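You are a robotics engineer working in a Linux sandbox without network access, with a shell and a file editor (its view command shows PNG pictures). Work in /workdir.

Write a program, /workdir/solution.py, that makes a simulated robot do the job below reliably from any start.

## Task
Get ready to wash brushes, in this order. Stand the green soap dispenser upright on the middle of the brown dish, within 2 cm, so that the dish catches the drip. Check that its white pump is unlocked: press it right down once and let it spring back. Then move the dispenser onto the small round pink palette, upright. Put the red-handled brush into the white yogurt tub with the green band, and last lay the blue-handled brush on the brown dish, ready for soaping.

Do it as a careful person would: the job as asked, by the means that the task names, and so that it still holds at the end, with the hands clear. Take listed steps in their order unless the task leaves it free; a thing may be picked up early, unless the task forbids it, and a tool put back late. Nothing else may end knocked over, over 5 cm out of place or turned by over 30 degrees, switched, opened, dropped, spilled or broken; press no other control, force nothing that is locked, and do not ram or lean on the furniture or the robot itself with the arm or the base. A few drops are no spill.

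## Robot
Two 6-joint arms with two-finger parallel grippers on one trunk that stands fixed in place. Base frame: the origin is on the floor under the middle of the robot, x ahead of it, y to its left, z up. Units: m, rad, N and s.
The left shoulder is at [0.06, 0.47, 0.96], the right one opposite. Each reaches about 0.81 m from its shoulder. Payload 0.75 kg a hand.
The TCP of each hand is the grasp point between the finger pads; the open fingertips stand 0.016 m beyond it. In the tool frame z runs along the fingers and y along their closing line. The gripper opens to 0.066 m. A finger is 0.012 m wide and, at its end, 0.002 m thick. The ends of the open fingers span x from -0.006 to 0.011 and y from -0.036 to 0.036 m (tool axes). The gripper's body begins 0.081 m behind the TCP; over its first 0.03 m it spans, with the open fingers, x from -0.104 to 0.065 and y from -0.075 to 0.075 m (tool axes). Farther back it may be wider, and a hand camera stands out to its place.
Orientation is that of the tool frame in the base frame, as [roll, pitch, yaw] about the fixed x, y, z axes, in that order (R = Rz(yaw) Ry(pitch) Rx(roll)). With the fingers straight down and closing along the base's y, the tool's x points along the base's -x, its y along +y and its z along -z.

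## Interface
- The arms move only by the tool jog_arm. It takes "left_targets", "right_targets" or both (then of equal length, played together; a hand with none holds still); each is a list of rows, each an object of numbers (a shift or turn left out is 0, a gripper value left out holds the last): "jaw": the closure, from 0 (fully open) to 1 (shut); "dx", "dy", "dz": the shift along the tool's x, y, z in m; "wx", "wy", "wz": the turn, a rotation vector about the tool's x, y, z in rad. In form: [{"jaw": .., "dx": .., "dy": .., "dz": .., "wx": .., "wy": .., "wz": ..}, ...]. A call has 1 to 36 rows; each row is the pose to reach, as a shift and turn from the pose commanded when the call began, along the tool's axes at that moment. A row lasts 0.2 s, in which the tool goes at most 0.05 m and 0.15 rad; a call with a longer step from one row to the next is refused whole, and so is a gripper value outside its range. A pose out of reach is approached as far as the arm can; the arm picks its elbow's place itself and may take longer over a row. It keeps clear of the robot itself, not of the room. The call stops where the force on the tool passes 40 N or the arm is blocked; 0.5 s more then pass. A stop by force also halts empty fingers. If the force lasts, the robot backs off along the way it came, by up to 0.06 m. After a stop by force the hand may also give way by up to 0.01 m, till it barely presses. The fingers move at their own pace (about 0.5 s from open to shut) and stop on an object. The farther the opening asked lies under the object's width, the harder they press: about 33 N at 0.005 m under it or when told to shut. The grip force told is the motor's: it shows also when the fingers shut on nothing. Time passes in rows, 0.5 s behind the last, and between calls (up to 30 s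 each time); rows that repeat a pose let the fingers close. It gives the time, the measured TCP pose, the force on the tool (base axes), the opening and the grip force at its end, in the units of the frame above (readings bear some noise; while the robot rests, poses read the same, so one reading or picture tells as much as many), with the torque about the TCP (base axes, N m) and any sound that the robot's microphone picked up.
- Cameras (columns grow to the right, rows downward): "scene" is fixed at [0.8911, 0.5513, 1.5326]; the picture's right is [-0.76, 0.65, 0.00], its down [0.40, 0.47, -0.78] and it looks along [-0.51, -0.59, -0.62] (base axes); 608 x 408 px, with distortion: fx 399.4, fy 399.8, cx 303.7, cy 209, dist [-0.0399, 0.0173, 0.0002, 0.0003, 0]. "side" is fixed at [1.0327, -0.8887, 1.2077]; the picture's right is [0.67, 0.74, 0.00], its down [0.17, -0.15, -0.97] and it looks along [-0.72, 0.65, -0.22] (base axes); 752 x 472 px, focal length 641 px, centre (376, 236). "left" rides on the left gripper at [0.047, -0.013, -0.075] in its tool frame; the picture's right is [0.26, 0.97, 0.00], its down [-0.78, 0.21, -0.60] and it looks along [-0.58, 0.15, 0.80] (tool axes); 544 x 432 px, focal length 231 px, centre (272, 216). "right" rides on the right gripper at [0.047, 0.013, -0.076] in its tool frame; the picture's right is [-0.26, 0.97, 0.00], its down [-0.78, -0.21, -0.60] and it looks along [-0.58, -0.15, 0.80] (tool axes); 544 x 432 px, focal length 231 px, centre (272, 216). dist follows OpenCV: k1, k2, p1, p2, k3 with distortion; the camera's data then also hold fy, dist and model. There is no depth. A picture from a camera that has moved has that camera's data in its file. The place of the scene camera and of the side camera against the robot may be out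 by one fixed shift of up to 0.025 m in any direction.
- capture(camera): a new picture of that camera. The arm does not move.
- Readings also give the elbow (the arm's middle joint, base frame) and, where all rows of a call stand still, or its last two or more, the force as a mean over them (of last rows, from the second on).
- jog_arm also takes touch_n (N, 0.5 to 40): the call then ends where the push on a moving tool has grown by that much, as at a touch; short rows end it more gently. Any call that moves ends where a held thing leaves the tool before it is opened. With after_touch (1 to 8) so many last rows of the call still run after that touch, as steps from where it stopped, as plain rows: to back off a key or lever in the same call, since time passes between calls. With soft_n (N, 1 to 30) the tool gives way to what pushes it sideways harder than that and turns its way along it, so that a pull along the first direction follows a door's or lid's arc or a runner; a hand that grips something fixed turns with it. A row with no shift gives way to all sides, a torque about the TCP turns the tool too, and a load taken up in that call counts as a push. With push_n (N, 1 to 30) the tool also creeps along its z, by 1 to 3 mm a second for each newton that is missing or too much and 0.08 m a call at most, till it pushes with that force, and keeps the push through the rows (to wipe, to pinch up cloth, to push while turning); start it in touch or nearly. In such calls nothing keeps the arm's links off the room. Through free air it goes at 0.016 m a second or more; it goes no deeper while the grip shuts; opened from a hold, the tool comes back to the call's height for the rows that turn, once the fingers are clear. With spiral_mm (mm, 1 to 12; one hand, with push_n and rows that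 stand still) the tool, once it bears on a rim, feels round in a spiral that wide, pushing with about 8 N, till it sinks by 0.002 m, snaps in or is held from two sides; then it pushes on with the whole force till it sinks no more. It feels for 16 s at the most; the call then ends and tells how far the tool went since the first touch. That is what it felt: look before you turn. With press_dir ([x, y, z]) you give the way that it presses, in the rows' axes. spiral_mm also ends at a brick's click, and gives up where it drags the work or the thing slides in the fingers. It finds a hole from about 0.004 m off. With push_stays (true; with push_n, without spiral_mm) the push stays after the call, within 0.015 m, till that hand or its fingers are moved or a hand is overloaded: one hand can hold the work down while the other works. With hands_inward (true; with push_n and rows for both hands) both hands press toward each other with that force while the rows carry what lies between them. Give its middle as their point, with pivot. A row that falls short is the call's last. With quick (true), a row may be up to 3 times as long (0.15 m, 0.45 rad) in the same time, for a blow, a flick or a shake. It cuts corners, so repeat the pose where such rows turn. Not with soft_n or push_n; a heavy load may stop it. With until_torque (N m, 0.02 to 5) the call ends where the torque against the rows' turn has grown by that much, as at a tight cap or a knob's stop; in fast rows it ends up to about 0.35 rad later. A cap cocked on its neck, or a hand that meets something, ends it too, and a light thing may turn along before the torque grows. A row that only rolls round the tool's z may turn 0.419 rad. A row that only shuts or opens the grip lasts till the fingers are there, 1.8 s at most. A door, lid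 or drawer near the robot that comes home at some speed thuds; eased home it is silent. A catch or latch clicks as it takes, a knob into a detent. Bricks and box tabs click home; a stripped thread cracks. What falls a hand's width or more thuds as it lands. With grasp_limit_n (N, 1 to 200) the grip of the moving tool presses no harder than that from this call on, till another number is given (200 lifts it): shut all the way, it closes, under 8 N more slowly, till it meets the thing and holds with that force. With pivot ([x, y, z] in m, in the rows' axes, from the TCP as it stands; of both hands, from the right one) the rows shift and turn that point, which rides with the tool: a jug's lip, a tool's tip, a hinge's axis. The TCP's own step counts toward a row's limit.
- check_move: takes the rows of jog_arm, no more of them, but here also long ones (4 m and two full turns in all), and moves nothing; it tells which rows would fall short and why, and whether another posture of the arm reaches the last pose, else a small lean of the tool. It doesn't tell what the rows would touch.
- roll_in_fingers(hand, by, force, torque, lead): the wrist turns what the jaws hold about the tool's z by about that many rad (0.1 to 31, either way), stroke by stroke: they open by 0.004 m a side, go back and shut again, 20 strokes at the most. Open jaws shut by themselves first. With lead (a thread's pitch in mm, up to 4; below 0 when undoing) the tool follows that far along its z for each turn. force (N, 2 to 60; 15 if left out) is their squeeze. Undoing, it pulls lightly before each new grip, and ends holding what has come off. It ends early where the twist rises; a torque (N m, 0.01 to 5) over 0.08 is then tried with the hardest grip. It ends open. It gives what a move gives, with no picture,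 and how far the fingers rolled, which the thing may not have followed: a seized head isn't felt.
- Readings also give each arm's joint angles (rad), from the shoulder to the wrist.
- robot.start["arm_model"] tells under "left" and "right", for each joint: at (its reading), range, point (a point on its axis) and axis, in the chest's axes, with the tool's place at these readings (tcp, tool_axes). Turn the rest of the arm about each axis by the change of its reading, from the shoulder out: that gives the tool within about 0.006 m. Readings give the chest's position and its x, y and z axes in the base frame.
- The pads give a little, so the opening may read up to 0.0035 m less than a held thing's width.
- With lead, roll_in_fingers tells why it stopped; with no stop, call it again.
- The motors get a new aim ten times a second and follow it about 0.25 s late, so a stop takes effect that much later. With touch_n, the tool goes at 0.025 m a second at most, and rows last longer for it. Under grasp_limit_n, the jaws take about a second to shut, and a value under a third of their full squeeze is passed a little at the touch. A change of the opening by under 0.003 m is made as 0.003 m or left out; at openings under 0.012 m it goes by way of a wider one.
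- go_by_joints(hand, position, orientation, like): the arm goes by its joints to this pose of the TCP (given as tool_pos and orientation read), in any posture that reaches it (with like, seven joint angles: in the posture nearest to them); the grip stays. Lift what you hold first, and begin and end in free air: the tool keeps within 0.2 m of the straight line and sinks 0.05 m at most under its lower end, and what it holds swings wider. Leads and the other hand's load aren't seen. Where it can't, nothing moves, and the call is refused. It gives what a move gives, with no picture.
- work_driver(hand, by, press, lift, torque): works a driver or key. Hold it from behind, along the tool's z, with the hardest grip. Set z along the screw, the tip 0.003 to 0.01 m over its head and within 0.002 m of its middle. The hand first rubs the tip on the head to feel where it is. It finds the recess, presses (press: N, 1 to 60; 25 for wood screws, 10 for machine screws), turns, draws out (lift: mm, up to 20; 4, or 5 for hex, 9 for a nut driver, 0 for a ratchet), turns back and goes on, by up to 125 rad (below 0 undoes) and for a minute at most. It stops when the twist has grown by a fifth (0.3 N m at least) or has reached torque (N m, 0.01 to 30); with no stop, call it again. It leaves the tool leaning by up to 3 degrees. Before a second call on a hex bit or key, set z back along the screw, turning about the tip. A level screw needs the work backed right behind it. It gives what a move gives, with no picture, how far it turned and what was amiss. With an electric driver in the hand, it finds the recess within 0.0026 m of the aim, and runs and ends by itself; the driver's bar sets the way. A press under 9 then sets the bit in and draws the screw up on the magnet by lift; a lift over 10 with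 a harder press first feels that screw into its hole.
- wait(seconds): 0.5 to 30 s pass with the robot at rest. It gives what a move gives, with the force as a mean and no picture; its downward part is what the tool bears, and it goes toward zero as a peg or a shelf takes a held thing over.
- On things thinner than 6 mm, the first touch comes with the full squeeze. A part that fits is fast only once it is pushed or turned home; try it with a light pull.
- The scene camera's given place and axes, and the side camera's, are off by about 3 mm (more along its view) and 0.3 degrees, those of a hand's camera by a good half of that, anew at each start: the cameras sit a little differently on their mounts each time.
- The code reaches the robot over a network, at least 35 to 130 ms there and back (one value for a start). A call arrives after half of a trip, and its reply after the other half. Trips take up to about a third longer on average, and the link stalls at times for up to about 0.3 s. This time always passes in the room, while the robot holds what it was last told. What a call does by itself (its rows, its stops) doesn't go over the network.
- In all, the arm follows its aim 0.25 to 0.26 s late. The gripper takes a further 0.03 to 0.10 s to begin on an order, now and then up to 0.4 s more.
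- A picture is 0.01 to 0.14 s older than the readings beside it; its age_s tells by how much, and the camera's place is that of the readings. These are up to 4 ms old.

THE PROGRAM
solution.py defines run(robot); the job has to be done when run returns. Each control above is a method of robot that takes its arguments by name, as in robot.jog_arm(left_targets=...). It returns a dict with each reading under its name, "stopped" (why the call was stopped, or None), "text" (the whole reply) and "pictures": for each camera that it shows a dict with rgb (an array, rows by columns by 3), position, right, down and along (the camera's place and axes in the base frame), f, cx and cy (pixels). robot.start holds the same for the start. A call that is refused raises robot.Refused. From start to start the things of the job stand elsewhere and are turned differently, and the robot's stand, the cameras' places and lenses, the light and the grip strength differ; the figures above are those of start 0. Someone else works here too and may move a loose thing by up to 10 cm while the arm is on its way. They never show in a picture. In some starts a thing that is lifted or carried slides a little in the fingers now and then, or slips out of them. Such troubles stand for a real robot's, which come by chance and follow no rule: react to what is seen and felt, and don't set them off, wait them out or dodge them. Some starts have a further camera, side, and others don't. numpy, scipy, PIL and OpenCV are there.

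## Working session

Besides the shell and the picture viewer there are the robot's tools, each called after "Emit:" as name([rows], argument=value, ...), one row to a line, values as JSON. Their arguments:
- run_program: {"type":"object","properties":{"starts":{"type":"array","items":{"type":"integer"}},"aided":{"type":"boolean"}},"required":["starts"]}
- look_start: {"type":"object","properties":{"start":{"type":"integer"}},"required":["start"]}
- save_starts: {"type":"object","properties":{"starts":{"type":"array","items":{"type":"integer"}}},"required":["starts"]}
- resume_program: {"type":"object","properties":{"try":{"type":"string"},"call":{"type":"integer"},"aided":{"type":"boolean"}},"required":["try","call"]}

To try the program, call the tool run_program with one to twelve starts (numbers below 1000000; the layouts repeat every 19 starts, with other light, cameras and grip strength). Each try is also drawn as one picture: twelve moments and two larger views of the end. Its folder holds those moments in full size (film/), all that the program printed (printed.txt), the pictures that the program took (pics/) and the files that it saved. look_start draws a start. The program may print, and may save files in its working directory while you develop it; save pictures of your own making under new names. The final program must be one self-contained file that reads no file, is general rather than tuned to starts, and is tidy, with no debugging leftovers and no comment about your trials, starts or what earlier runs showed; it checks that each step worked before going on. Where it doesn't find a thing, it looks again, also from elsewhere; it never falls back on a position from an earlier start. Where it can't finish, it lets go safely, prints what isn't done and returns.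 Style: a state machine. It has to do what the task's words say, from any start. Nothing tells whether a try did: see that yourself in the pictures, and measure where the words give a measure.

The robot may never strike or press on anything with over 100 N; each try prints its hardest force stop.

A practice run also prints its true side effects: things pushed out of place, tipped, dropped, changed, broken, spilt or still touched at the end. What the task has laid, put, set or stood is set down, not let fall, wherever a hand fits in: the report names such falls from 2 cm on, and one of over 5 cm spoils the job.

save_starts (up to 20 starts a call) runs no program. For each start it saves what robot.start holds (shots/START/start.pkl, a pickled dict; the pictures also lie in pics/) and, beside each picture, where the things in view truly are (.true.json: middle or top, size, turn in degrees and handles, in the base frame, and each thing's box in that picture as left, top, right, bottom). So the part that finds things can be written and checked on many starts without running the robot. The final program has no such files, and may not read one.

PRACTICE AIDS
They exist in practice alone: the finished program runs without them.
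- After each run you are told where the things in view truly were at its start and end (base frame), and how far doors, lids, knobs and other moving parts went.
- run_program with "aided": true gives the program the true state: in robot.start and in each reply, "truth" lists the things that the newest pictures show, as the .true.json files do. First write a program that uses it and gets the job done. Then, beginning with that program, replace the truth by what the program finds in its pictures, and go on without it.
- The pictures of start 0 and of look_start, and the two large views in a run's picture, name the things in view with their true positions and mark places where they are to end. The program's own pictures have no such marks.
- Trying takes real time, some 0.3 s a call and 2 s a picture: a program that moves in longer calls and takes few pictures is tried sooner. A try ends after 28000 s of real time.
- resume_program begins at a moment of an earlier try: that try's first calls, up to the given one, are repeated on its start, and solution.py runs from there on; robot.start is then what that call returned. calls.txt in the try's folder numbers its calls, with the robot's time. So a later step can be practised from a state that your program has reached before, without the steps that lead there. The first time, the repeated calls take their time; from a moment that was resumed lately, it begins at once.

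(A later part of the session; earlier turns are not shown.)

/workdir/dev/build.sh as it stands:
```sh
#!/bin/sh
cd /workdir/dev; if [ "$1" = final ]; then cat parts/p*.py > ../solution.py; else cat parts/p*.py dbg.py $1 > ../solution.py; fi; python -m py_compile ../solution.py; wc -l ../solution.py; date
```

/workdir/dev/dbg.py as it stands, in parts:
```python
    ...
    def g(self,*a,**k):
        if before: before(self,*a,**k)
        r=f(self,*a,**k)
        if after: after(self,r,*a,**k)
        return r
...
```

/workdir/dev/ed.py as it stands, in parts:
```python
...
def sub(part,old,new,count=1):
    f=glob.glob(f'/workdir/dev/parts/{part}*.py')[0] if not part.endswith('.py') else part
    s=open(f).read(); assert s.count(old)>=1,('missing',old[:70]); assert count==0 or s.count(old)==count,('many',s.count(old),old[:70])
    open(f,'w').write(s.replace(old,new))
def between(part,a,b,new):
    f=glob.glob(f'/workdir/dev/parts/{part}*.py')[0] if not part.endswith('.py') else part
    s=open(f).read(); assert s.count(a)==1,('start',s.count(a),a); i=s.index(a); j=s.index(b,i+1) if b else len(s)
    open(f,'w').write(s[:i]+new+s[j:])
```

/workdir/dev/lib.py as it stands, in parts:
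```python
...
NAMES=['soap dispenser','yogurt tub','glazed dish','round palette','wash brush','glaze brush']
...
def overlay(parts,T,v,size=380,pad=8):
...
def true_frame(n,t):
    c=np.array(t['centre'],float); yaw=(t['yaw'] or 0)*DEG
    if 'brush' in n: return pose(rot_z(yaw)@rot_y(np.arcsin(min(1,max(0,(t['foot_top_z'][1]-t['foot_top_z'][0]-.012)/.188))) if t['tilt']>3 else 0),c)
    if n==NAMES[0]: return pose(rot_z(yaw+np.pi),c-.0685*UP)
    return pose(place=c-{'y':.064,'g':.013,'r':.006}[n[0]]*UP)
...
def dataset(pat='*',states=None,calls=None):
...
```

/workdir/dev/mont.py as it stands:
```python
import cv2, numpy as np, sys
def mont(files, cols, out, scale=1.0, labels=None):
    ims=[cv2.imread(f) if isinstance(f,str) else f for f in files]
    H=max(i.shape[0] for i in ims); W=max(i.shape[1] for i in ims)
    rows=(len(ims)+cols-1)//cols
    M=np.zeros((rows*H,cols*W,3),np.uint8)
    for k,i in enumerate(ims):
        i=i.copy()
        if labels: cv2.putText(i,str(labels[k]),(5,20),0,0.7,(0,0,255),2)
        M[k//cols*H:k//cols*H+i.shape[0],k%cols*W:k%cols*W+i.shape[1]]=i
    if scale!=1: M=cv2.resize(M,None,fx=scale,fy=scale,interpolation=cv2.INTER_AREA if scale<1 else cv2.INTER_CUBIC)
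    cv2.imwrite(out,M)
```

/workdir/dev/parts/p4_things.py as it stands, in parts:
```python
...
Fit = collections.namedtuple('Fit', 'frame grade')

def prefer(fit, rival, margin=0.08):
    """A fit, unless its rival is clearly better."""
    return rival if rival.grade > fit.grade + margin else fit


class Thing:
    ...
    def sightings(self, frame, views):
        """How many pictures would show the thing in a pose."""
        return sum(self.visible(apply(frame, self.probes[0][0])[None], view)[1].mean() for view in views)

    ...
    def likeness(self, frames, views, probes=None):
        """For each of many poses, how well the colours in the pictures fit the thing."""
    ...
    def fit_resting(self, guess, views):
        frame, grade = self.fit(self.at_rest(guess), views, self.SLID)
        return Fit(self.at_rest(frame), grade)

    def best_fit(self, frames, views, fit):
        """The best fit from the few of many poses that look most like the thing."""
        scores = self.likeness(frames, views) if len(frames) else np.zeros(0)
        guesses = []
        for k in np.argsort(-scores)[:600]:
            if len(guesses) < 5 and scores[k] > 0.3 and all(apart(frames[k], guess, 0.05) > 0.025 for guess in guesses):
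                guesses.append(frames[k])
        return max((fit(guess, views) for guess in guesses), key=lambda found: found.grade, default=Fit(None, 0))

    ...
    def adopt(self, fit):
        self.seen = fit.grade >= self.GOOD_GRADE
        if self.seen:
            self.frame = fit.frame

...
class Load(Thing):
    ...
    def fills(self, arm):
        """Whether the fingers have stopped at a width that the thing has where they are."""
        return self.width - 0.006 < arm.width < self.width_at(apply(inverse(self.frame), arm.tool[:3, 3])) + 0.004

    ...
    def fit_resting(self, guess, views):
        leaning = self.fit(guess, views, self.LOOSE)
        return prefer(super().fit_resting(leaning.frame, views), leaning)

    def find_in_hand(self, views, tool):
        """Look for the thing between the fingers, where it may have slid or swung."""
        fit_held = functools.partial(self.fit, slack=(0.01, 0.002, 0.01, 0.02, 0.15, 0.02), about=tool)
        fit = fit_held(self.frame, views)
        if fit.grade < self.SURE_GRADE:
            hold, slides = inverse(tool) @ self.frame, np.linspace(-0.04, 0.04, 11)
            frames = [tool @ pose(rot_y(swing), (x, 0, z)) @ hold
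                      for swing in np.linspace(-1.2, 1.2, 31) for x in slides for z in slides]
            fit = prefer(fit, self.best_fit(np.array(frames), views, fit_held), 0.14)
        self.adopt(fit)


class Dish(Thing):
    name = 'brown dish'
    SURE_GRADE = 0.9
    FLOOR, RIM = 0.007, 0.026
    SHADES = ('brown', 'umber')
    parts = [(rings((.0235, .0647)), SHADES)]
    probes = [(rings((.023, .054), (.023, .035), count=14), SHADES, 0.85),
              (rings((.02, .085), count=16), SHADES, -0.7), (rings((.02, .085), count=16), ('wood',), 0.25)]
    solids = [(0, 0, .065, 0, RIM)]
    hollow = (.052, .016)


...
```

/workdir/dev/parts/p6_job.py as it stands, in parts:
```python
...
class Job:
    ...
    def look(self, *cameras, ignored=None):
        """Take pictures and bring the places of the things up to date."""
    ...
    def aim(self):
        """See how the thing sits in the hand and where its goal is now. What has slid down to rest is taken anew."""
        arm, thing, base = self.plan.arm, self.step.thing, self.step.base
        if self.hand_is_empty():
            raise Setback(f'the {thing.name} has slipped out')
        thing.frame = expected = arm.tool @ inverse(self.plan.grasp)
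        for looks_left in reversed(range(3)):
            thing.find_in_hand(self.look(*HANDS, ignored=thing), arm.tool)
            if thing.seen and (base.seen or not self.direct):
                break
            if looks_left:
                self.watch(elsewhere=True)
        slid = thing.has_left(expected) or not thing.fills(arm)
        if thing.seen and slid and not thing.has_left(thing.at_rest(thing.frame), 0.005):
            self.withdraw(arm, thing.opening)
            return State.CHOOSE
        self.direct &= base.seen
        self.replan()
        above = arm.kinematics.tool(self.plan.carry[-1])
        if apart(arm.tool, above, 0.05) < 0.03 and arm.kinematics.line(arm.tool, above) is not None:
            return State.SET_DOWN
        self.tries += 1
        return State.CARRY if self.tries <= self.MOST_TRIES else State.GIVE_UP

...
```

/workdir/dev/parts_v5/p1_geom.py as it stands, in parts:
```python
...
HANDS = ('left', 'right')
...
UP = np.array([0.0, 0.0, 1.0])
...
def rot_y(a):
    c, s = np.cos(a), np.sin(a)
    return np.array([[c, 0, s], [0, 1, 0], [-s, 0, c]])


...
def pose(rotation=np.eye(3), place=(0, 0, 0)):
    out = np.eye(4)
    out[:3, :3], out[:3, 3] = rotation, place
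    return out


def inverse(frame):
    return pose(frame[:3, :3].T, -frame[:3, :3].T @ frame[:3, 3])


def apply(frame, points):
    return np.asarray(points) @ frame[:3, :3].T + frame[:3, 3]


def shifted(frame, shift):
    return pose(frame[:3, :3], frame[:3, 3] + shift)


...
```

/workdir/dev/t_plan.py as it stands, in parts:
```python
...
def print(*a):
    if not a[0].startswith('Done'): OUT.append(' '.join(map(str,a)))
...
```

```bash
cd /workdir/dev; cat u3.py; echo ------; cat dbg.py; echo ------; cat lib.py; echo -----; cat ed.py; echo ----; cat h2.py; ls /workdir; ls /workdir/*/ | head -80
```

```text
exec(open('lib.py').read())
C={'026_start44':[212],'026_start54':[72,119,130,154],'026_start59':[206],'026_start62':[67,145,159],'026_start67':[175,179,183,196],'026_start73':[125],'026_start74':[79,153],'025_start59':[81],'025_start65':[31],'025_start67':[78],'023_start54':[31],'024_start74':[30],'014_start28':[81],'016_start11':[55,138],'016_start15':[48,72],'016_start8':[49]}
for run in list(C)[int(sys.argv[1])::2]:
  S=pickle.load(open(f'/workdir/runs/{run}/snap.pkl','rb')); N=open(f'/workdir/runs/{run}/notes.txt').read().split('\n')
  for run,l,J,V in dataset(run,calls=[c-2 for c in C[run]]):
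    c=l['call']+2; t=J.things[0]; tr=l['truth'][NAMES[0]]
    F=[f for i,n,f in S if i==c and n==t.name][-1]; mv=np.array([float(x) for x in [n for n in N if n.startswith(f'{c}   in hand')][0].split('(')[1][:-1].split()])/1e3
    E=pose(rot_of(mv[3:]).T@F[:3,:3],F[:3,3]-mv[:3]); r=[r for r in l['views'] if r['camera']!='scene' and r['width']<.04][0]
    arm=types.SimpleNamespace(tool=J.arms[r['camera']].kinematics.tool(r['q']),width=r['width'])
    got=[]; t.frame=E; t.adopt=got.append; t0=time.time()
    t.find_in_hand(V,arm if 'arm' in t.find_in_hand.__code__.co_varnames else arm.tool); f=got[0]
    print(run,c,'w',r['width'],'%.2f'%f.grade,'err',((apply(f.frame,(0,0,.0685))-tr['centre'])*1e3).round(),'tilt %.0f/%.0f'%(np.arccos(f.frame[2,2])/DEG,tr['tilt']),'dyaw %.0f'%((heading(f.frame[:,0])/DEG-tr['yaw'])%360-180),'rest',not apart(t.at_rest(f.frame),f.frame,.04)>.005,'%.1fs'%(time.time()-t0),flush=True)
------


import pickle, time, builtins
LOG=[]; TRUE={}; JOB=[]
NAMES={'soap dispenser':'soap dispenser','yogurt tub':'yogurt tub','brown dish':'glazed dish','pink palette':'round palette','red brush':'wash brush','blue brush':'glaze brush'}
NOTE=open('notes.txt','w'); STREAM=open('log.pkl','wb')
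np.set_printoptions(precision=4,suppress=True,linewidth=200)
def note(*a): builtins.print(len(LOG)-1,*a,file=NOTE,flush=True)
def print(*a):
    note('PRINT',*a)
    if not a[0].startswith('Done'): builtins.print(len(LOG)-1,*a)
def mm(v): return '('+' '.join('%.1f'%(x*1e3) for x in np.atleast_1d(v))+')'
_call=Link.call
def _logged(self,control,**k):
    r=_call(self,control,**k); LOG.append(0); pickle.dump((control,k,r),STREAM); STREAM.flush()
    for t in [t for t in r.get('truth',[]) if t['name'] in NAMES.values() or 'pump' in t['name']] if control=='capture' else []:
        o=TRUE.get(t['name']); TRUE[t['name']]=t
        if o and (norm(np.subtract(o['centre'],t['centre']))>.0025 and 'pump' not in t['name'] or abs((o.get('now') or 0)-(t.get('now') or 0))>.0002): note('    TRUE',t['name'],t['centre'],t.get('yaw'),t.get('tilt'),t.get('foot_top_z'),t.get('now'))
    for l in r['text'].split('\n'):
        if r.get('stopped') and 'stop' in l.lower() or 'sound' in l.lower() or 'hear' in l.lower(): note('   TEXT',l[:200])
    return r
Link.call=_logged
def _wrap(cls,name,before=None,after=None):
    f=getattr(cls,name)
    def g(self,*a,**k):
        if before: before(self,*a,**k)
        r=f(self,*a,**k)
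        if after: after(self,r,*a,**k)
        return r
    setattr(cls,name,g)
for _s in State:
    if _s.name!='END': _wrap(Job,_s.name.lower(),before=lambda self,n=_s.name: (note('STATE',n,'t=%.0f cpu=%.0f wall=%.0f'%(self.link.readings['t'],time.process_time(),time.time()-T0)),SNAP.append((len(LOG)-1,n,[t.frame for t in self.things]))))
SNAP=[]
def _found(self,r,fit):
    g=fit.grade
    t=TRUE.get(NAMES[self.name]); s=''
    SNAP.append((len(LOG)-1,self.name,self.frame))
    if self.frame is not None:
        c=apply(self.frame,(0,0,{'s':.0685,'y':.064,'p':.006}.get(self.name[0],.013*('dish' in self.name))))
        s='%s yaw %.0f tilt %.1f'%(mm(c),heading(self.frame[:,0])/DEG,np.arccos(min(1,self.frame[2,2]))/DEG)
        if t: s+=' err %s tyaw %s ttilt %s'%(mm(c-t['centre']),t['yaw'],t['tilt'])
    note('  find',self.name,'%.2f'%g,'' if self.seen else 'UNSEEN',s)
_wrap(Thing,'adopt',after=_found); _wrap(Load,'find_in_hand',before=lambda s,*a:setattr(s,'_b',s.frame),after=lambda s,g,*a:note('  in hand moved',mm(gap(s._b,s.frame))))
_wrap(Arm,'follow',after=lambda s,r,path,*a,**k: note('    move',s.hand[0],mm(s.tool[:3,3]),'miss',mm(gap(s.kinematics.tool(path[-1]),s.tool)),'F',s.reading('ft_force'),'load',s.load,'w',s.width))
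_wrap(Arm,'bear_down',after=lambda s,r,tool,f: note('    move',s.hand[0],mm(s.tool[:3,3]),'miss',mm(gap(tool,s.tool)),'F',s.reading('ft_force'),'load',s.load,'w',s.width))
_wrap(Arm,'grip',after=lambda s,r,*a,**k: note('    grip',s.hand[0],s.width,s.reading('grasp_force'),mm(s.tool[:3,3]),np.round(s.q,2)))
_wrap(Job,'choose',after=lambda s,r: s.plan and r.name in('TAKE','PRESS') and note('  plan',s.plan.arm.hand,'grasp',mm(s.plan.grasp[:3,3]),np.round(s.plan.grasp[:3,2],2),'goal',mm(s.plan.goal[:3,3]),np.round(s.plan.approach[-1],2),np.round(s.plan.retreat[0],2)))
CPU=[time.process_time()]
def _dog(*a,**k):
    if time.process_time()-CPU[0]>400 or len(LOG)>900: raise RuntimeError('watchdog')
_wrap(Room,'gaps',before=_dog); _wrap(Kinematics,'loads',before=None) if 0 else None; _wrap(Link,'call',before=_dog,after=lambda *a,**k:CPU.__setitem__(0,time.process_time()))
import threading, faulthandler, os
def _kill():
    faulthandler.dump_traceback(NOTE); NOTE.flush(); os._exit(3)
_T=threading.Timer(9000,_kill); _T.daemon=True; _T.start()
_run=run; T0=time.time()
def run(robot):
    LOG.append(0); pickle.dump(('start',{},robot.start),STREAM); TRUE.update({t['name']:t for t in robot.start.get('truth',[])})
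    try: _run(robot)
    finally: note('END wall=%.0f,%dMB'%(time.time()-T0,__import__('resource').getrusage(0).ru_maxrss//1024)); pickle.dump(SNAP,open('snap.pkl','wb'))
------
import glob, pickle, json, time, sys, types
for _f in sorted(glob.glob('/workdir/dev/parts/p*.py')): exec(compile(open(_f).read(),_f,'exec'))
np.set_printoptions(precision=4,suppress=True,linewidth=170)
from mont import mont
NAMES=['soap dispenser','yogurt tub','glazed dish','round palette','wash brush','glaze brush']
def read_tool(r,h): return pose(Rotation.from_euler('xyz',r[h+'_orientation']).as_matrix(),r[h+'_tool_pos'])
def kins(s): return {h:Kinematics(s['arm_model'][h],s['chest position']) for h in HANDS}
def truth(i,cam=None):
    T={}
    for f in glob.glob(f'/workdir/shots/{i}/pics/000_{cam or "*"}.true.json'):
        for t in json.load(open(f))['things']: T[t['name']]=t
    return T
def shot(i): return pickle.load(open(f'/workdir/shots/{i}/start.pkl','rb'))
class Refused(Exception): pass
def job_of(start): return Job(types.SimpleNamespace(start=start,Refused=Refused))
def load(run):
    f=glob.glob(f'/workdir/runs/{run}/log.pkl')[0]; f=open(f,'rb'); L=[]
    with contextlib.suppress(EOFError):
        while True: L.append(pickle.load(f))
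    return L[0] if isinstance(L[0],list) else L
def replay(run,upto=10**9):
    L=load(run); s=L[0][2]; J=job_of(s)
    V={(0,c):J.view(c,s['pictures'][c]) for c in ['scene','left','right']}
    for i,(n,k,r) in enumerate(L[:upto+1]):
        J.link.readings.update(r)
        if n=='capture' and k['camera']!='side': V[i]=J.view(k['camera'],r['pictures'][k['camera']])
    return V,J,L
def overlay(parts,T,v,size=380,pad=8):
    e=outline(parts,T,v)
    if e is None: return np.zeros((size,size,3),np.uint8)
    px=e[1]; c=(px.min(0)+px.max(0))/2; r=(px.max(0)-px.min(0)).max()/2+pad; k=size/(2*r)
    A=np.array([[k,0,size/2-k*c[0]],[0,k,size/2-k*c[1]]])
    im=cv2.warpAffine(v.rgb[...,::-1].clip(0,255).astype(np.uint8),A,(size,size),flags=cv2.INTER_CUBIC)
    o,s,h=find_edges(parts,v,*e[1:],3)
    for p,n,oo,ss,hh in zip(px,e[2],o,s,h):
        cv2.circle(im,(A@np.r_[p,1]).round().astype(int),1,(255,0,255) if not hh else (255,255,0) if ss>.15 else (0,0,255),-1)
    return im
def true_frame(n,t):
    c=np.array(t['centre'],float); yaw=(t['yaw'] or 0)*DEG
    if 'brush' in n: return pose(rot_z(yaw)@rot_y(np.arcsin(min(1,max(0,(t['foot_top_z'][1]-t['foot_top_z'][0]-.012)/.188))) if t['tilt']>3 else 0),c)
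    if n==NAMES[0]: return pose(rot_z(yaw+np.pi),c-.0685*UP)
    return pose(place=c-{'y':.064,'g':.013,'r':.006}[n[0]]*UP)
def mkview(r):
    arm=None if r['camera']=='scene' else types.SimpleNamespace(q=r['q'],read_tool=lambda:r['tool'],width=r['width'])
    v=View(r['camera'],r['picture'],arm); v.frame=r['frame']; return v
def dataset(pat='*',states=None,calls=None):
    for f in sorted(glob.glob(f'/workdir/dev/data/{pat}.pkl')):
        D=pickle.load(open(f,'rb')); J=job_of(D['start']); run=f.split('/')[-1][:-4]
        for t,n in zip(J.things,NAMES): t.frame=true_frame(n,D['looks'][3]['truth'][n])
        V=[mkview(r) for l in D['looks'][:4] for r in l['views']]
        for t in J.things[4:]: t.map_decoys(V)
        for l in D['looks']:
            if states and l['state'][:2] not in states or calls and l['call'] not in calls: continue
            if l['state']=='PRESS' and len(l['views'])<3: continue
            for h,a in J.arms.items(): a.kinematics.errors[:]=l['errors'][h]
            for t,n in zip(J.things,NAMES): t.frame=true_frame(n,l['truth'][n]) if n in l['truth'] else None
            V=[mkview(r) for r in l['views']]
            for v,r in zip(V,l['views']):
                if hasattr(v,'mask_arms'): v.mask_arms([J.arms[h].kinematics.body(*r['qs'][h]) for h in HANDS if h!=v.camera])
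            yield run,l,J,V
-----
import glob
def sub(part,old,new,count=1):
    f=glob.glob(f'/workdir/dev/parts/{part}*.py')[0] if not part.endswith('.py') else part
    s=open(f).read(); assert s.count(old)>=1,('missing',old[:70]); assert count==0 or s.count(old)==count,('many',s.count(old),old[:70])
    open(f,'w').write(s.replace(old,new))
def between(part,a,b,new):
    f=glob.glob(f'/workdir/dev/parts/{part}*.py')[0] if not part.endswith('.py') else part
    s=open(f).read(); assert s.count(a)==1,('start',s.count(a),a); i=s.index(a); j=s.index(b,i+1) if b else len(s)
    open(f,'w').write(s[:i]+new+s[j:])
----
exec(open('lib.py').read())
H=pickle.load(open('held.pkl','rb')); R=[]
for run in sorted({r for r,c in H})[int(sys.argv[1])::2]:
  for run,l,J,V in dataset(run,calls=[c for r,c in H if r==run]):
    k,T,hand,tool=H[run,l['call']]; t=J.things[k]
    if T[2,3]<.9: continue
    fit_held=functools.partial(t.fit,slack=(0.01,0.002,0.01,0.02,0.15,0.02),about=tool)
    hold,slides=inverse(tool)@T,np.linspace(-.04,.04,11)
    F=np.array([tool@pose(rot_y(s),(x,0,z))@hold for s in np.linspace(-1.2,1.2,31) for x in slides for z in slides])
    tip=lambda f:norm(apply(f,(.1,0,0))-apply(T,(.1,0,0)))
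    def ff(g,v):
        f=fit_held(g,v); return f if tip(f.frame)>.02 else Fit(f.frame,0)
    F=F[[tip(f)>.03 for f in F]]; s=''
    for W in (V,[v for v in V if v.camera!=OTHER[hand]]):
        a=fit_held(T,W); b=t.best_fit(F,W,ff); s+=' | %.2f %3.0f  %.2f %s'%(a.grade,tip(a.frame)*1e3,b.grade,'BAD' if b.grade>a.grade+.05 and a.grade<.88 else '   ')
    print(f"{run[1:3]}s{run[9:]}:{l['call']}",s,' '.join('%.1f'%t.sightings(T,[v]) for v in V),flush=True)
__pycache__
dev
pics
runs
shots
solution.py
start0
view
/workdir/__pycache__/:
solution.cpython-313.pyc

/workdir/dev/:
an1.py
an10.py
an11.py
an2.py
an3.py
an4.py
an5.py
an6.py
an7.py
an8.py
an9.py
base0.py
build.sh
c2.py
c3.py
c4.py
c5.py
c6.py
c7.py
c8.py
cam0.py
cl.py
ctr.py
data
dbg.py
drop.py
e1.py
e2.py
e3.py
e3_old.py
e4.py
ed.py
final_022.py
g6.pkl
gt3.pkl
h1.py
h2.py
h2_A.txt
h2_B.txt
h2_base.txt
h3.py
held.pkl
lib.py
lib_old.py
m1.py
m2.py
m3.py
map0.pkl
mkset.py
mont.py
o1
o1.npy
o2
parts
parts_old
parts_v1
parts_v2
parts_v3
parts_v4
parts_v5
pr.py
res.py
shape.py
shuttle.py
sl.py
sm.py
t2.py
t3.py
t4.py
t_adj.py
t_cal.py
t_det.py
t_fall.py
t_lie.py
t_mem.py
t_plan.py
```

```bash
cd /workdir/dev; export OMP_NUM_THREADS=1; time (python u3.py 0 > o1 & python u3.py 1 > o2; wait); sort o1 o2 > u3_base.txt; cat u3_base.txt
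```

```text
014_start28 81 w 0.0146 0.96 err [-3.  1. -1.] tilt 6/6 dyaw -7 rest True 0.4s
016_start11 138 w 0.0283 0.74 err [ 2. -7. -3.] tilt 19/25 dyaw 4 rest False 0.4s
023_start54 31 w 0.014 0.86 err [-3. -1. -0.] tilt 17/15 dyaw -9 rest False 0.4s
024_start74 30 w 0.0299 0.78 err [ 4.  0. -4.] tilt 6/6 dyaw 2 rest False 0.4s
025_start59 81 w 0.0244 0.73 err [1. 1. 1.] tilt 17/18 dyaw -20 rest False 0.4s
025_start65 31 w 0.0282 0.85 err [-3.  2. -1.] tilt 9/9 dyaw 2 rest False 0.0s
025_start67 78 w 0.0211 0.93 err [-5. -2.  0.] tilt 6/7 dyaw -1 rest False 0.4s
026_start44 212 w 0.0201 0.88 err [2. 2. 0.] tilt 1/1 dyaw -1 rest True 0.4s
026_start54 119 w 0.0185 0.65 err [-5. 16. 12.] tilt 5/0 dyaw -2 rest False 0.3s
026_start54 130 w 0.0181 0.84 err [-3.  2.  1.] tilt 4/4 dyaw 0 rest False 0.0s
026_start54 154 w 0.0194 0.80 err [-2.  0. -0.] tilt 1/1 dyaw -8 rest True 0.4s
026_start54 72 w 0.0181 0.83 err [-3.  1. -0.] tilt 3/3 dyaw 4 rest True 0.4s
026_start59 206 w 0.0208 0.84 err [-2. -2.  0.] tilt 2/2 dyaw 1 rest True 0.4s
026_start62 145 w 0.0227 0.66 err [11. 11.  1.] tilt 4/14 dyaw -15 rest False 0.4s
026_start62 159 w 0.0222 0.72 err [5. 4. 1.] tilt 6/14 dyaw -14 rest False 0.4s
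026_start62 67 w 0.0128 0.82 err [0. 0. 1.] tilt 15/15 dyaw -12 rest False 0.4s
026_start67 175 w 0.015 0.60 err [-2. -1. -2.] tilt 22/1 dyaw -6 rest False 0.4s
026_start67 179 w 0.015 0.54 err [-5.  9. 16.] tilt 61/1 dyaw -15 rest False 0.4s
026_start67 183 w 0.0148 0.59 err [ -2.   0. -13.] tilt 9/1 dyaw -7 rest False 0.4s
026_start67 196 w 0.0146 0.82 err [-3. -2.  1.] tilt 3/3 dyaw -6 rest False 0.4s
026_start73 125 w 0.0272 0.89 err [-2.  2.  0.] tilt 33/33 dyaw -0 rest False 0.4s
026_start74 153 w 0.0267 0.75 err [ 2.  4. -0.] tilt 5/3 dyaw 2 rest False 0.0s
026_start74 79 w 0.0269 0.79 err [1. 2. 0.] tilt 1/1 dyaw -1 rest False 0.0s
real	0m8.618s
user	0m14.595s
sys	0m0.815s
```

```bash
cd /workdir/dev; export OMP_NUM_THREADS=1; cp -r parts parts_v6; cat > /tmp/e.py <<'EOF'
from ed import *
between('p4','    def find_in_hand(self, views, tool):','\n\nclass Dish','''    def find_in_hand(self, views, arm):
        """Look for the thing between the fingers, where it may have slid or swung.

        If they have closed on another part of it, it may also have turned any other way.
        """
        tool, firm = arm.tool, self.fills(arm)
        slack = (0.01, 0.002, 0.01, 0.02, 0.15, 0.02) if firm else (0.01, 0.005, 0.01, 0.15, 0.15, 0.15)
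        fit_held = functools.partial(self.fit, slack=slack, about=tool)
        fit = fit_held(self.frame, views)
        if fit.grade < self.SURE_GRADE or not firm:
            hold, slides = inverse(tool) @ self.frame, np.linspace(-0.04, 0.04, 11)
            frames = [tool @ pose(rot_y(swing), (x, 0, z)) @ hold
                      for swing in np.linspace(-1.2, 1.2, 31) for x in slides for z in slides]
            fit = prefer(fit, self.best_fit(np.array(frames), views, fit_held), 0.14 * firm)
        self.adopt(fit)
''')
sub('p6','thing.find_in_hand(self.look(*HANDS, ignored=thing), arm.tool)','thing.find_in_hand(self.look(*HANDS, ignored=thing), arm)')
EOF
PYTHONPATH=. python /tmp/e.py; python u3.py 0 > o1 & python u3.py 1 > o2; wait; sort o1 o2
```

```text
014_start28 81 w 0.0146 0.98 err [-3.  1. -1.] tilt 6/6 dyaw -0 rest True 0.3s
016_start11 138 w 0.0283 0.74 err [ 2. -7. -3.] tilt 19/25 dyaw 4 rest False 0.4s
023_start54 31 w 0.014 0.89 err [-3. -0. -0.] tilt 16/15 dyaw -2 rest False 0.3s
024_start74 30 w 0.0299 0.78 err [ 4.  0. -4.] tilt 6/6 dyaw 2 rest False 0.3s
025_start59 81 w 0.0244 0.81 err [-0.  0.  1.] tilt 18/18 dyaw -3 rest False 0.3s
025_start65 31 w 0.0282 0.85 err [-3.  2. -1.] tilt 9/9 dyaw 2 rest False 0.0s
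025_start67 78 w 0.0211 0.93 err [-4. -2.  0.] tilt 6/7 dyaw -0 rest False 0.3s
026_start44 212 w 0.0201 0.87 err [ 2.  2. -0.] tilt 1/1 dyaw 2 rest True 0.4s
026_start54 119 w 0.0185 0.67 err [  1.  -4. -17.] tilt 5/0 dyaw 22 rest False 0.3s
026_start54 130 w 0.0181 0.85 err [-4.  2.  1.] tilt 4/4 dyaw 2 rest False 0.3s
026_start54 154 w 0.0194 0.81 err [-2.  0. -0.] tilt 1/1 dyaw -5 rest True 0.3s
026_start54 72 w 0.0181 0.79 err [-3.  1. -0.] tilt 3/3 dyaw 1 rest True 0.3s
026_start59 206 w 0.0208 0.85 err [-2. -1.  0.] tilt 2/2 dyaw 3 rest True 0.3s
026_start62 145 w 0.0227 0.75 err [8. 8. 0.] tilt 6/14 dyaw 1 rest False 0.3s
026_start62 159 w 0.0222 0.81 err [0. 2. 2.] tilt 13/14 dyaw -3 rest False 0.3s
026_start62 67 w 0.0128 0.89 err [-0.  1.  1.] tilt 15/15 dyaw -1 rest False 0.3s
026_start67 175 w 0.015 0.61 err [-2. -2. -0.] tilt 25/1 dyaw 1 rest False 0.3s
026_start67 179 w 0.015 0.54 err [-5.  9. 16.] tilt 61/1 dyaw -23 rest False 0.3s
026_start67 183 w 0.0148 0.60 err [ -6.   2. -13.] tilt 9/1 dyaw -16 rest False 0.3s
026_start67 196 w 0.0146 0.83 err [-4. -2.  1.] tilt 3/3 dyaw -6 rest False 0.3s
026_start73 125 w 0.0272 0.89 err [-2.  2.  0.] tilt 33/33 dyaw -0 rest False 0.3s
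026_start74 153 w 0.0267 0.75 err [ 2.  4. -0.] tilt 5/3 dyaw 2 rest False 0.0s
026_start74 79 w 0.0269 0.79 err [1. 2. 0.] tilt 1/1 dyaw -1 rest False 0.0s
```

```bash
cd /workdir/dev; export OMP_NUM_THREADS=1; cat mont.py; cat > u4.py <<'EOF'
exec(open('lib.py').read())
C={'026_start54':[119],'026_start62':[145],'026_start67':[175,179]}
ims=[]
for run in C:
  for run,l,J,V in dataset(run,calls=[c-2 for c in C[run]]):
    t=J.things[0]; tr=l['truth'][NAMES[0]]; T=true_frame(NAMES[0],tr)
    f=t.fit(T,V,t.LOOSE); g=t.fit_resting(T,V)
    print(run,l['call'],'from truth %.2f'%f.grade,((apply(f.frame,(0,0,.0685))-tr['centre'])*1e3).round(),'like',t.likeness(T[None],V),[round(float(t.likeness(T[None],[v])[0]),2) for v in V],[round(float(t.sightings(T,[v])),2) for v in V],'rest %.2f'%g.grade)
    ims+=[overlay(t.parts,T,v,size=300,pad=20) for v in V]
mont(ims,6) if 0 else cv2.imwrite('/workdir/view/a.png',np.vstack([np.hstack(ims[i:i+3]) for i in range(0,len(ims),3)]))
EOF
python u4.py
```

```text
import cv2, numpy as np, sys
def mont(files, cols, out, scale=1.0, labels=None):
    ims=[cv2.imread(f) if isinstance(f,str) else f for f in files]
    H=max(i.shape[0] for i in ims); W=max(i.shape[1] for i in ims)
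    rows=(len(ims)+cols-1)//cols
    M=np.zeros((rows*H,cols*W,3),np.uint8)
    for k,i in enumerate(ims):
        i=i.copy()
        if labels: cv2.putText(i,str(labels[k]),(5,20),0,0.7,(0,0,255),2)
        M[k//cols*H:k//cols*H+i.shape[0],k%cols*W:k%cols*W+i.shape[1]]=i
    if scale!=1: M=cv2.resize(M,None,fx=scale,fy=scale,interpolation=cv2.INTER_AREA if scale<1 else cv2.INTER_CUBIC)
    cv2.imwrite(out,M)
026_start54 117 from truth 0.78 [-2.  1. -0.] like [0.6857] [0.71, 0.29, 0.44] [0.98, 0.09, 0.75] rest 0.78
026_start62 143 from truth 0.67 [1. 1. 0.] like [0.7189] [0.55, 0.28, 0.93] [1.0, 0.25, 1.0] rest 0.67
026_start67 173 from truth 0.77 [-2. -1.  0.] like [0.6456] [0.77, 0.0, 0.44] [1.0, 0.0, 0.75] rest 0.76
026_start67 177 from truth 0.72 [-2. -0.  1.] like [0.6141] [0.75, 0.63, 0.5] [1.0, 1.0, 0.75] rest 0.72
```

View /workdir/view/a.png

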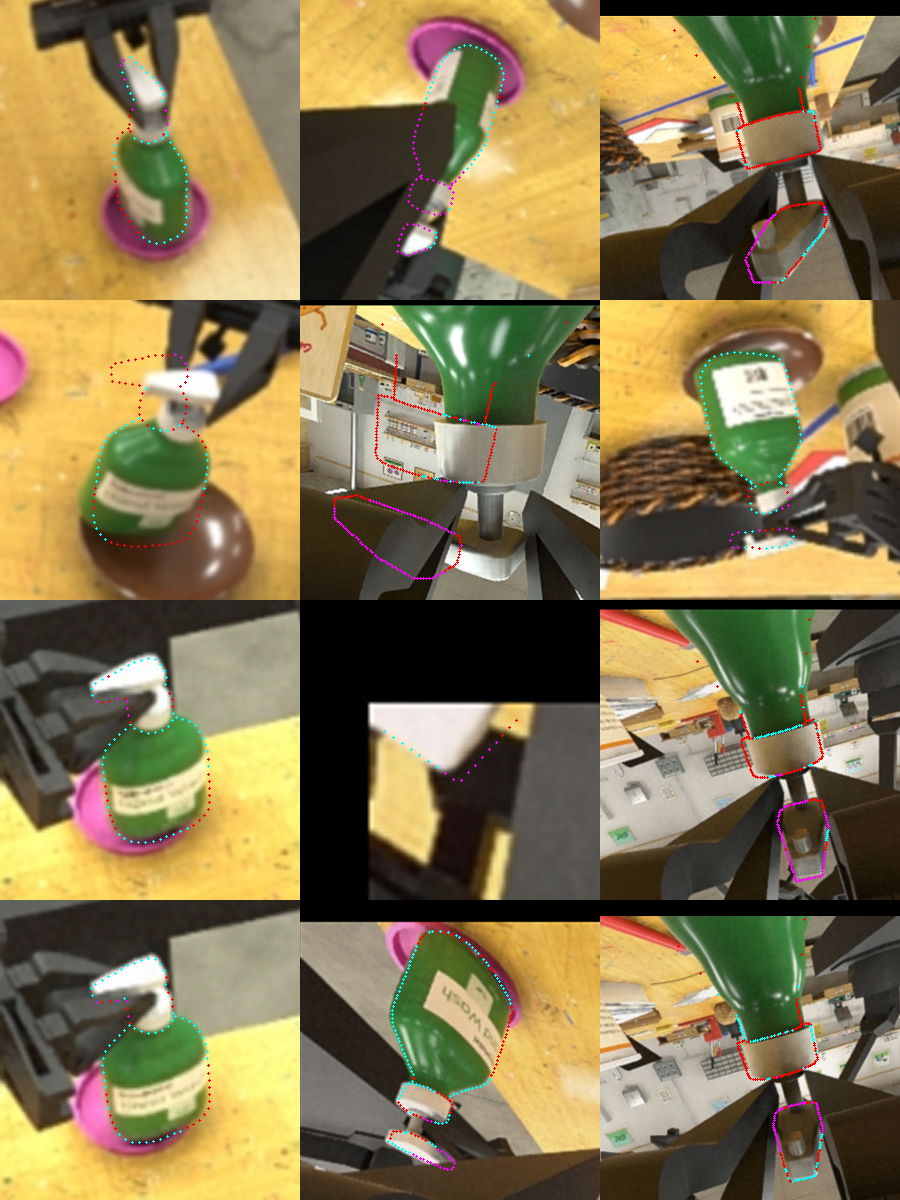

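```bash
cd /workdir/dev; export OMP_NUM_THREADS=1; cat > /tmp/e.py <<'EOF'
from ed import *
between('p4','    def find_in_hand(self, views, arm):','\n\nclass Dish','''    def find_in_hand(self, views, arm):
        """Look for the thing between the fingers, where it may have slid or swung.

        If they have closed on another part of it, it has most likely sunk, and it may have turned any way.
        """
        tool, firm = arm.tool, self.fills(arm)
        slack = (0.01, 0.002, 0.01, 0.02, 0.15, 0.02) if firm else (0.01, 0.005, 0.01, 0.15, 0.15, 0.15)
        fit_held = functools.partial(self.fit, slack=slack, about=tool)
        fit = best_of(fit_held(shifted(self.frame, -sunk * UP), views) for sunk in ((0,) if firm else (0, 0.02, 0.03)))
        if fit.grade < self.SURE_GRADE or not firm:
            hold, slides = inverse(tool) @ self.frame, np.linspace(-0.04, 0.04, 11)
            frames = [tool @ pose(rot_y(swing), (x, 0, z)) @ hold
                      for swing in np.linspace(-1.2, 1.2, 31) for x in slides for z in slides]
            fit = prefer(fit, self.best_fit(np.array(frames), views, fit_held), 0.14 * firm)
        self.adopt(fit)
''')
sub('p4','''def prefer(fit''','''def best_of(fits):
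    return max(fits, key=lambda fit: fit.grade, default=Fit(None, 0))


def prefer(fit''')
sub('p4','return max((fit(guess, views) for guess in guesses), key=lambda found: found.grade, default=Fit(None, 0))','return best_of(fit(guess, views) for guess in guesses)')
EOF
PYTHONPATH=. python /tmp/e.py; python u3.py 0 > o1 & python u3.py 1 > o2; wait; sort o1 o2
```

```text
014_start28 81 w 0.0146 0.98 err [-3.  1. -1.] tilt 6/6 dyaw -0 rest True 0.4s
016_start11 138 w 0.0283 0.74 err [ 2. -7. -3.] tilt 19/25 dyaw 4 rest False 0.3s
023_start54 31 w 0.014 0.89 err [-3. -0. -0.] tilt 16/15 dyaw -2 rest False 0.4s
024_start74 30 w 0.0299 0.78 err [ 4.  0. -4.] tilt 6/6 dyaw 2 rest False 0.3s
025_start59 81 w 0.0244 0.81 err [-0.  0.  1.] tilt 18/18 dyaw -3 rest False 0.3s
025_start65 31 w 0.0282 0.85 err [-3.  2. -1.] tilt 9/9 dyaw 2 rest False 0.0s
025_start67 78 w 0.0211 0.93 err [-4. -2.  0.] tilt 6/7 dyaw -0 rest False 0.3s
026_start44 212 w 0.0201 0.87 err [ 2.  2. -0.] tilt 1/1 dyaw 2 rest True 0.4s
026_start54 119 w 0.0185 0.77 err [-2.  1.  0.] tilt 0/0 dyaw -0 rest True 0.4s
026_start54 130 w 0.0181 0.85 err [-4.  2.  1.] tilt 4/4 dyaw 2 rest False 0.4s
026_start54 154 w 0.0194 0.81 err [-2.  0. -0.] tilt 1/1 dyaw -5 rest True 0.4s
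026_start54 72 w 0.0181 0.79 err [-3.  1. -0.] tilt 3/3 dyaw 1 rest True 0.4s
026_start59 206 w 0.0208 0.85 err [-2. -1.  0.] tilt 2/2 dyaw 3 rest True 0.4s
026_start62 145 w 0.0227 0.75 err [8. 8. 0.] tilt 6/14 dyaw 1 rest False 0.4s
026_start62 159 w 0.0222 0.81 err [0. 2. 2.] tilt 13/14 dyaw -3 rest False 0.4s
026_start62 67 w 0.0128 0.89 err [-0.  1.  1.] tilt 15/15 dyaw -1 rest False 0.3s
026_start67 175 w 0.015 0.68 err [-2. -1.  1.] tilt 1/1 dyaw -7 rest True 0.4s
026_start67 179 w 0.015 0.62 err [-1. -2.  2.] tilt 5/1 dyaw -6 rest True 0.4s
026_start67 183 w 0.0148 0.70 err [-2. -1.  1.] tilt 0/1 dyaw -8 rest True 0.4s
026_start67 196 w 0.0146 0.83 err [-4. -2.  1.] tilt 3/3 dyaw -6 rest False 0.4s
026_start73 125 w 0.0272 0.89 err [-2.  2.  0.] tilt 33/33 dyaw -0 rest False 0.3s
026_start74 153 w 0.0267 0.75 err [ 2.  4. -0.] tilt 5/3 dyaw 2 rest False 0.0s
026_start74 79 w 0.0269 0.79 err [1. 2. 0.] tilt 1/1 dyaw -1 rest False 0.0s
```

```bash
cd /workdir/dev; export OMP_NUM_THREADS=1; ./build.sh; awk 'length>120' ../solution.py | head -5; cat sm.py; cat sl.py; cat ctr.py; cat tp.sh tf.sh; df -h /workdir | tail -1; du -sh /workdir/runs
```

```text
1944 ../solution.py
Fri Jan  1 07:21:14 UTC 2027
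NAMES={'soap dispenser':'soap dispenser','yogurt tub':'yogurt tub','brown dish':'glazed dish','pink palette':'round palette','red brush':'wash brush','blue brush':'glaze brush'}
    for t in [t for t in r.get('truth',[]) if t['name'] in NAMES.values() or 'pump' in t['name']] if control=='capture' else []:
        if o and (norm(np.subtract(o['centre'],t['centre']))>.0025 and 'pump' not in t['name'] or abs((o.get('now') or 0)-(t.get('now') or 0))>.0002): note('    TRUE',t['name'],t['centre'],t.get('yaw'),t.get('tilt'),t.get('foot_top_z'),t.get('now'))
        if r.get('stopped') and 'stop' in l.lower() or 'sound' in l.lower() or 'hear' in l.lower(): note('   TEXT',l[:200])
    if _s.name!='END': _wrap(Job,_s.name.lower(),before=lambda self,n=_s.name: (note('STATE',n,'t=%.0f cpu=%.0f wall=%.0f'%(self.link.readings['t'],time.process_time(),time.time()-T0)),SNAP.append((len(LOG)-1,n,[t.frame for t in self.things]))))
import sys,glob,re
for d in sorted(sum([glob.glob(f'/workdir/runs/{a}*') for a in sys.argv[1:]],[]),key=lambda d:(d.split('_')[0],int(d.split('start')[-1]))):
    try: L=open(d+'/notes.txt').read().split('\n')
    except OSError: continue
    st=''.join({'CALIBRATE':'','SEARCH':'?','CHOOSE':'','TAKE':'t','CARRY':'c','AIM':'a','SET_DOWN':'s','PRESS':'p','INSPECT':'i','CHECK':'k','RECOVER':'R','GIVE_UP':'G'}[l.split()[2]] if ' STATE ' in l else '|' if 'PRINT Done' in l else l.split()[2][0].upper() if ' plan ' in l else '' for l in L)
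    g={};bad=[]
    for l in L:
        m=re.match(r'(\d+) +find (\w+) \w+ (\S+) (UNSEEN)?',l)
        if m:
            e=re.search(r'err \((.*?)\)',l); e=max(abs(float(x)) for x in e[1].split()) if e else 0
            if m[4]: bad.append(f'{m[1]}:{m[2]}~{m[3]}')
            else: g.setdefault(m[2],[]).append(float(m[3]))
            if e>7 and not m[4]: bad.append(f'{m[1]}:{m[2]}ERR{e:.0f}@{m[3]}')
    print(d.split('/')[-1],st,L[-2].split()[-1],' '.join(f'{k[:2]}{min(v):.2f}' for k,v in g.items()))
    if bad: print('   ',' '.join(bad)[:330])
    for l in [l for l in L if 'PRINT' in l and 'Done' not in l or 'TEXT' in l and 'stop' not in l][:8]: print('   ',l[:170])
import glob,re,sys
for f in sorted(sum([glob.glob(f'/workdir/runs/{a}*/notes.txt') for a in sys.argv[1:]],[])):
    L=open(f).read().split('\n')
    for i,l in enumerate(L):
        if 'in hand moved' in l:
            mv=[float(v) for v in re.search(r'\((.*)\)',l)[1].split()]; w=[x for x in L[:i] if ' move ' in x and not x.endswith('0.066') and float(x.split()[-1])<.04][-1].split()[-1]
            if max(map(abs,mv[:3]))>5 or 'UNSEEN' in L[i-1]: print(f.split('/')[-2],w,' '.join(L[i-1].split())[:110],[round(m) for m in mv],[x for x in L[i:] if 'STATE' in x][0].split()[2])
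exec(open('lib.py').read())
import os
for d in sorted(sum([glob.glob(f'/workdir/runs/{a}*') for a in sys.argv[1:]],[])):
    run=d.split('/')[-1]; L=load(run); T={t['name']:t for t in L[0][2].get('truth',[])}
    if not T: continue
    S=pickle.load(open(d+'/snap.pkl','rb')); st=[(i,n) for i,n,_ in S if n.isupper()]; out=[]
    marks=[i for i,n in st if n=='PRESS']+[st[k+1][0] for k,(i,n) in enumerate(st) if n=='INSPECT']
    for i,(n,k,r) in enumerate(L):
        if n=='capture': T.update({t['name']:t for t in r['truth']})
        if i in marks: out.append('%.1f'%(1e3*norm(np.subtract(T[NAMES[0]]['centre'],T[NAMES[2]]['centre'])[:2])))
    print(run,'dispenser off the dish middle, mm, before/after press:',out)
#!/bin/sh
cd /workdir/dev; export OMP_NUM_THREADS=1 OPENBLAS_NUM_THREADS=1
timeout 540 python t_plan.py $1 "range($2,$3,2)" > o1 2>&1 & timeout 540 python t_plan.py $1 "range($2+1,$3,2)" > o2 2>&1; wait; sort -n o1 o2 | sed 's/s:\(.\) x-\?0 p/\1/g; s/ m0\.[0-9]*//g'
#!/bin/sh
cd /workdir/dev; export OMP_NUM_THREADS=1 OPENBLAS_NUM_THREADS=1
timeout 560 python t_fall.py "list($1)[::2]" > o1 2>&1 & timeout 560 python t_fall.py "list($1)[1::2]" > o2 2>&1; wait; sort -n o1 o2 | sed 's/s:\(.\) x-\?[0-9]* p/\1/g; s/ m-\?0\.[0-9]*//g; s/Setback: no way was found to move the soap dispenser/NOWAY/'
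/dev/vda        252G   13G   69G  16% /
7.7G	/workdir/runs
```

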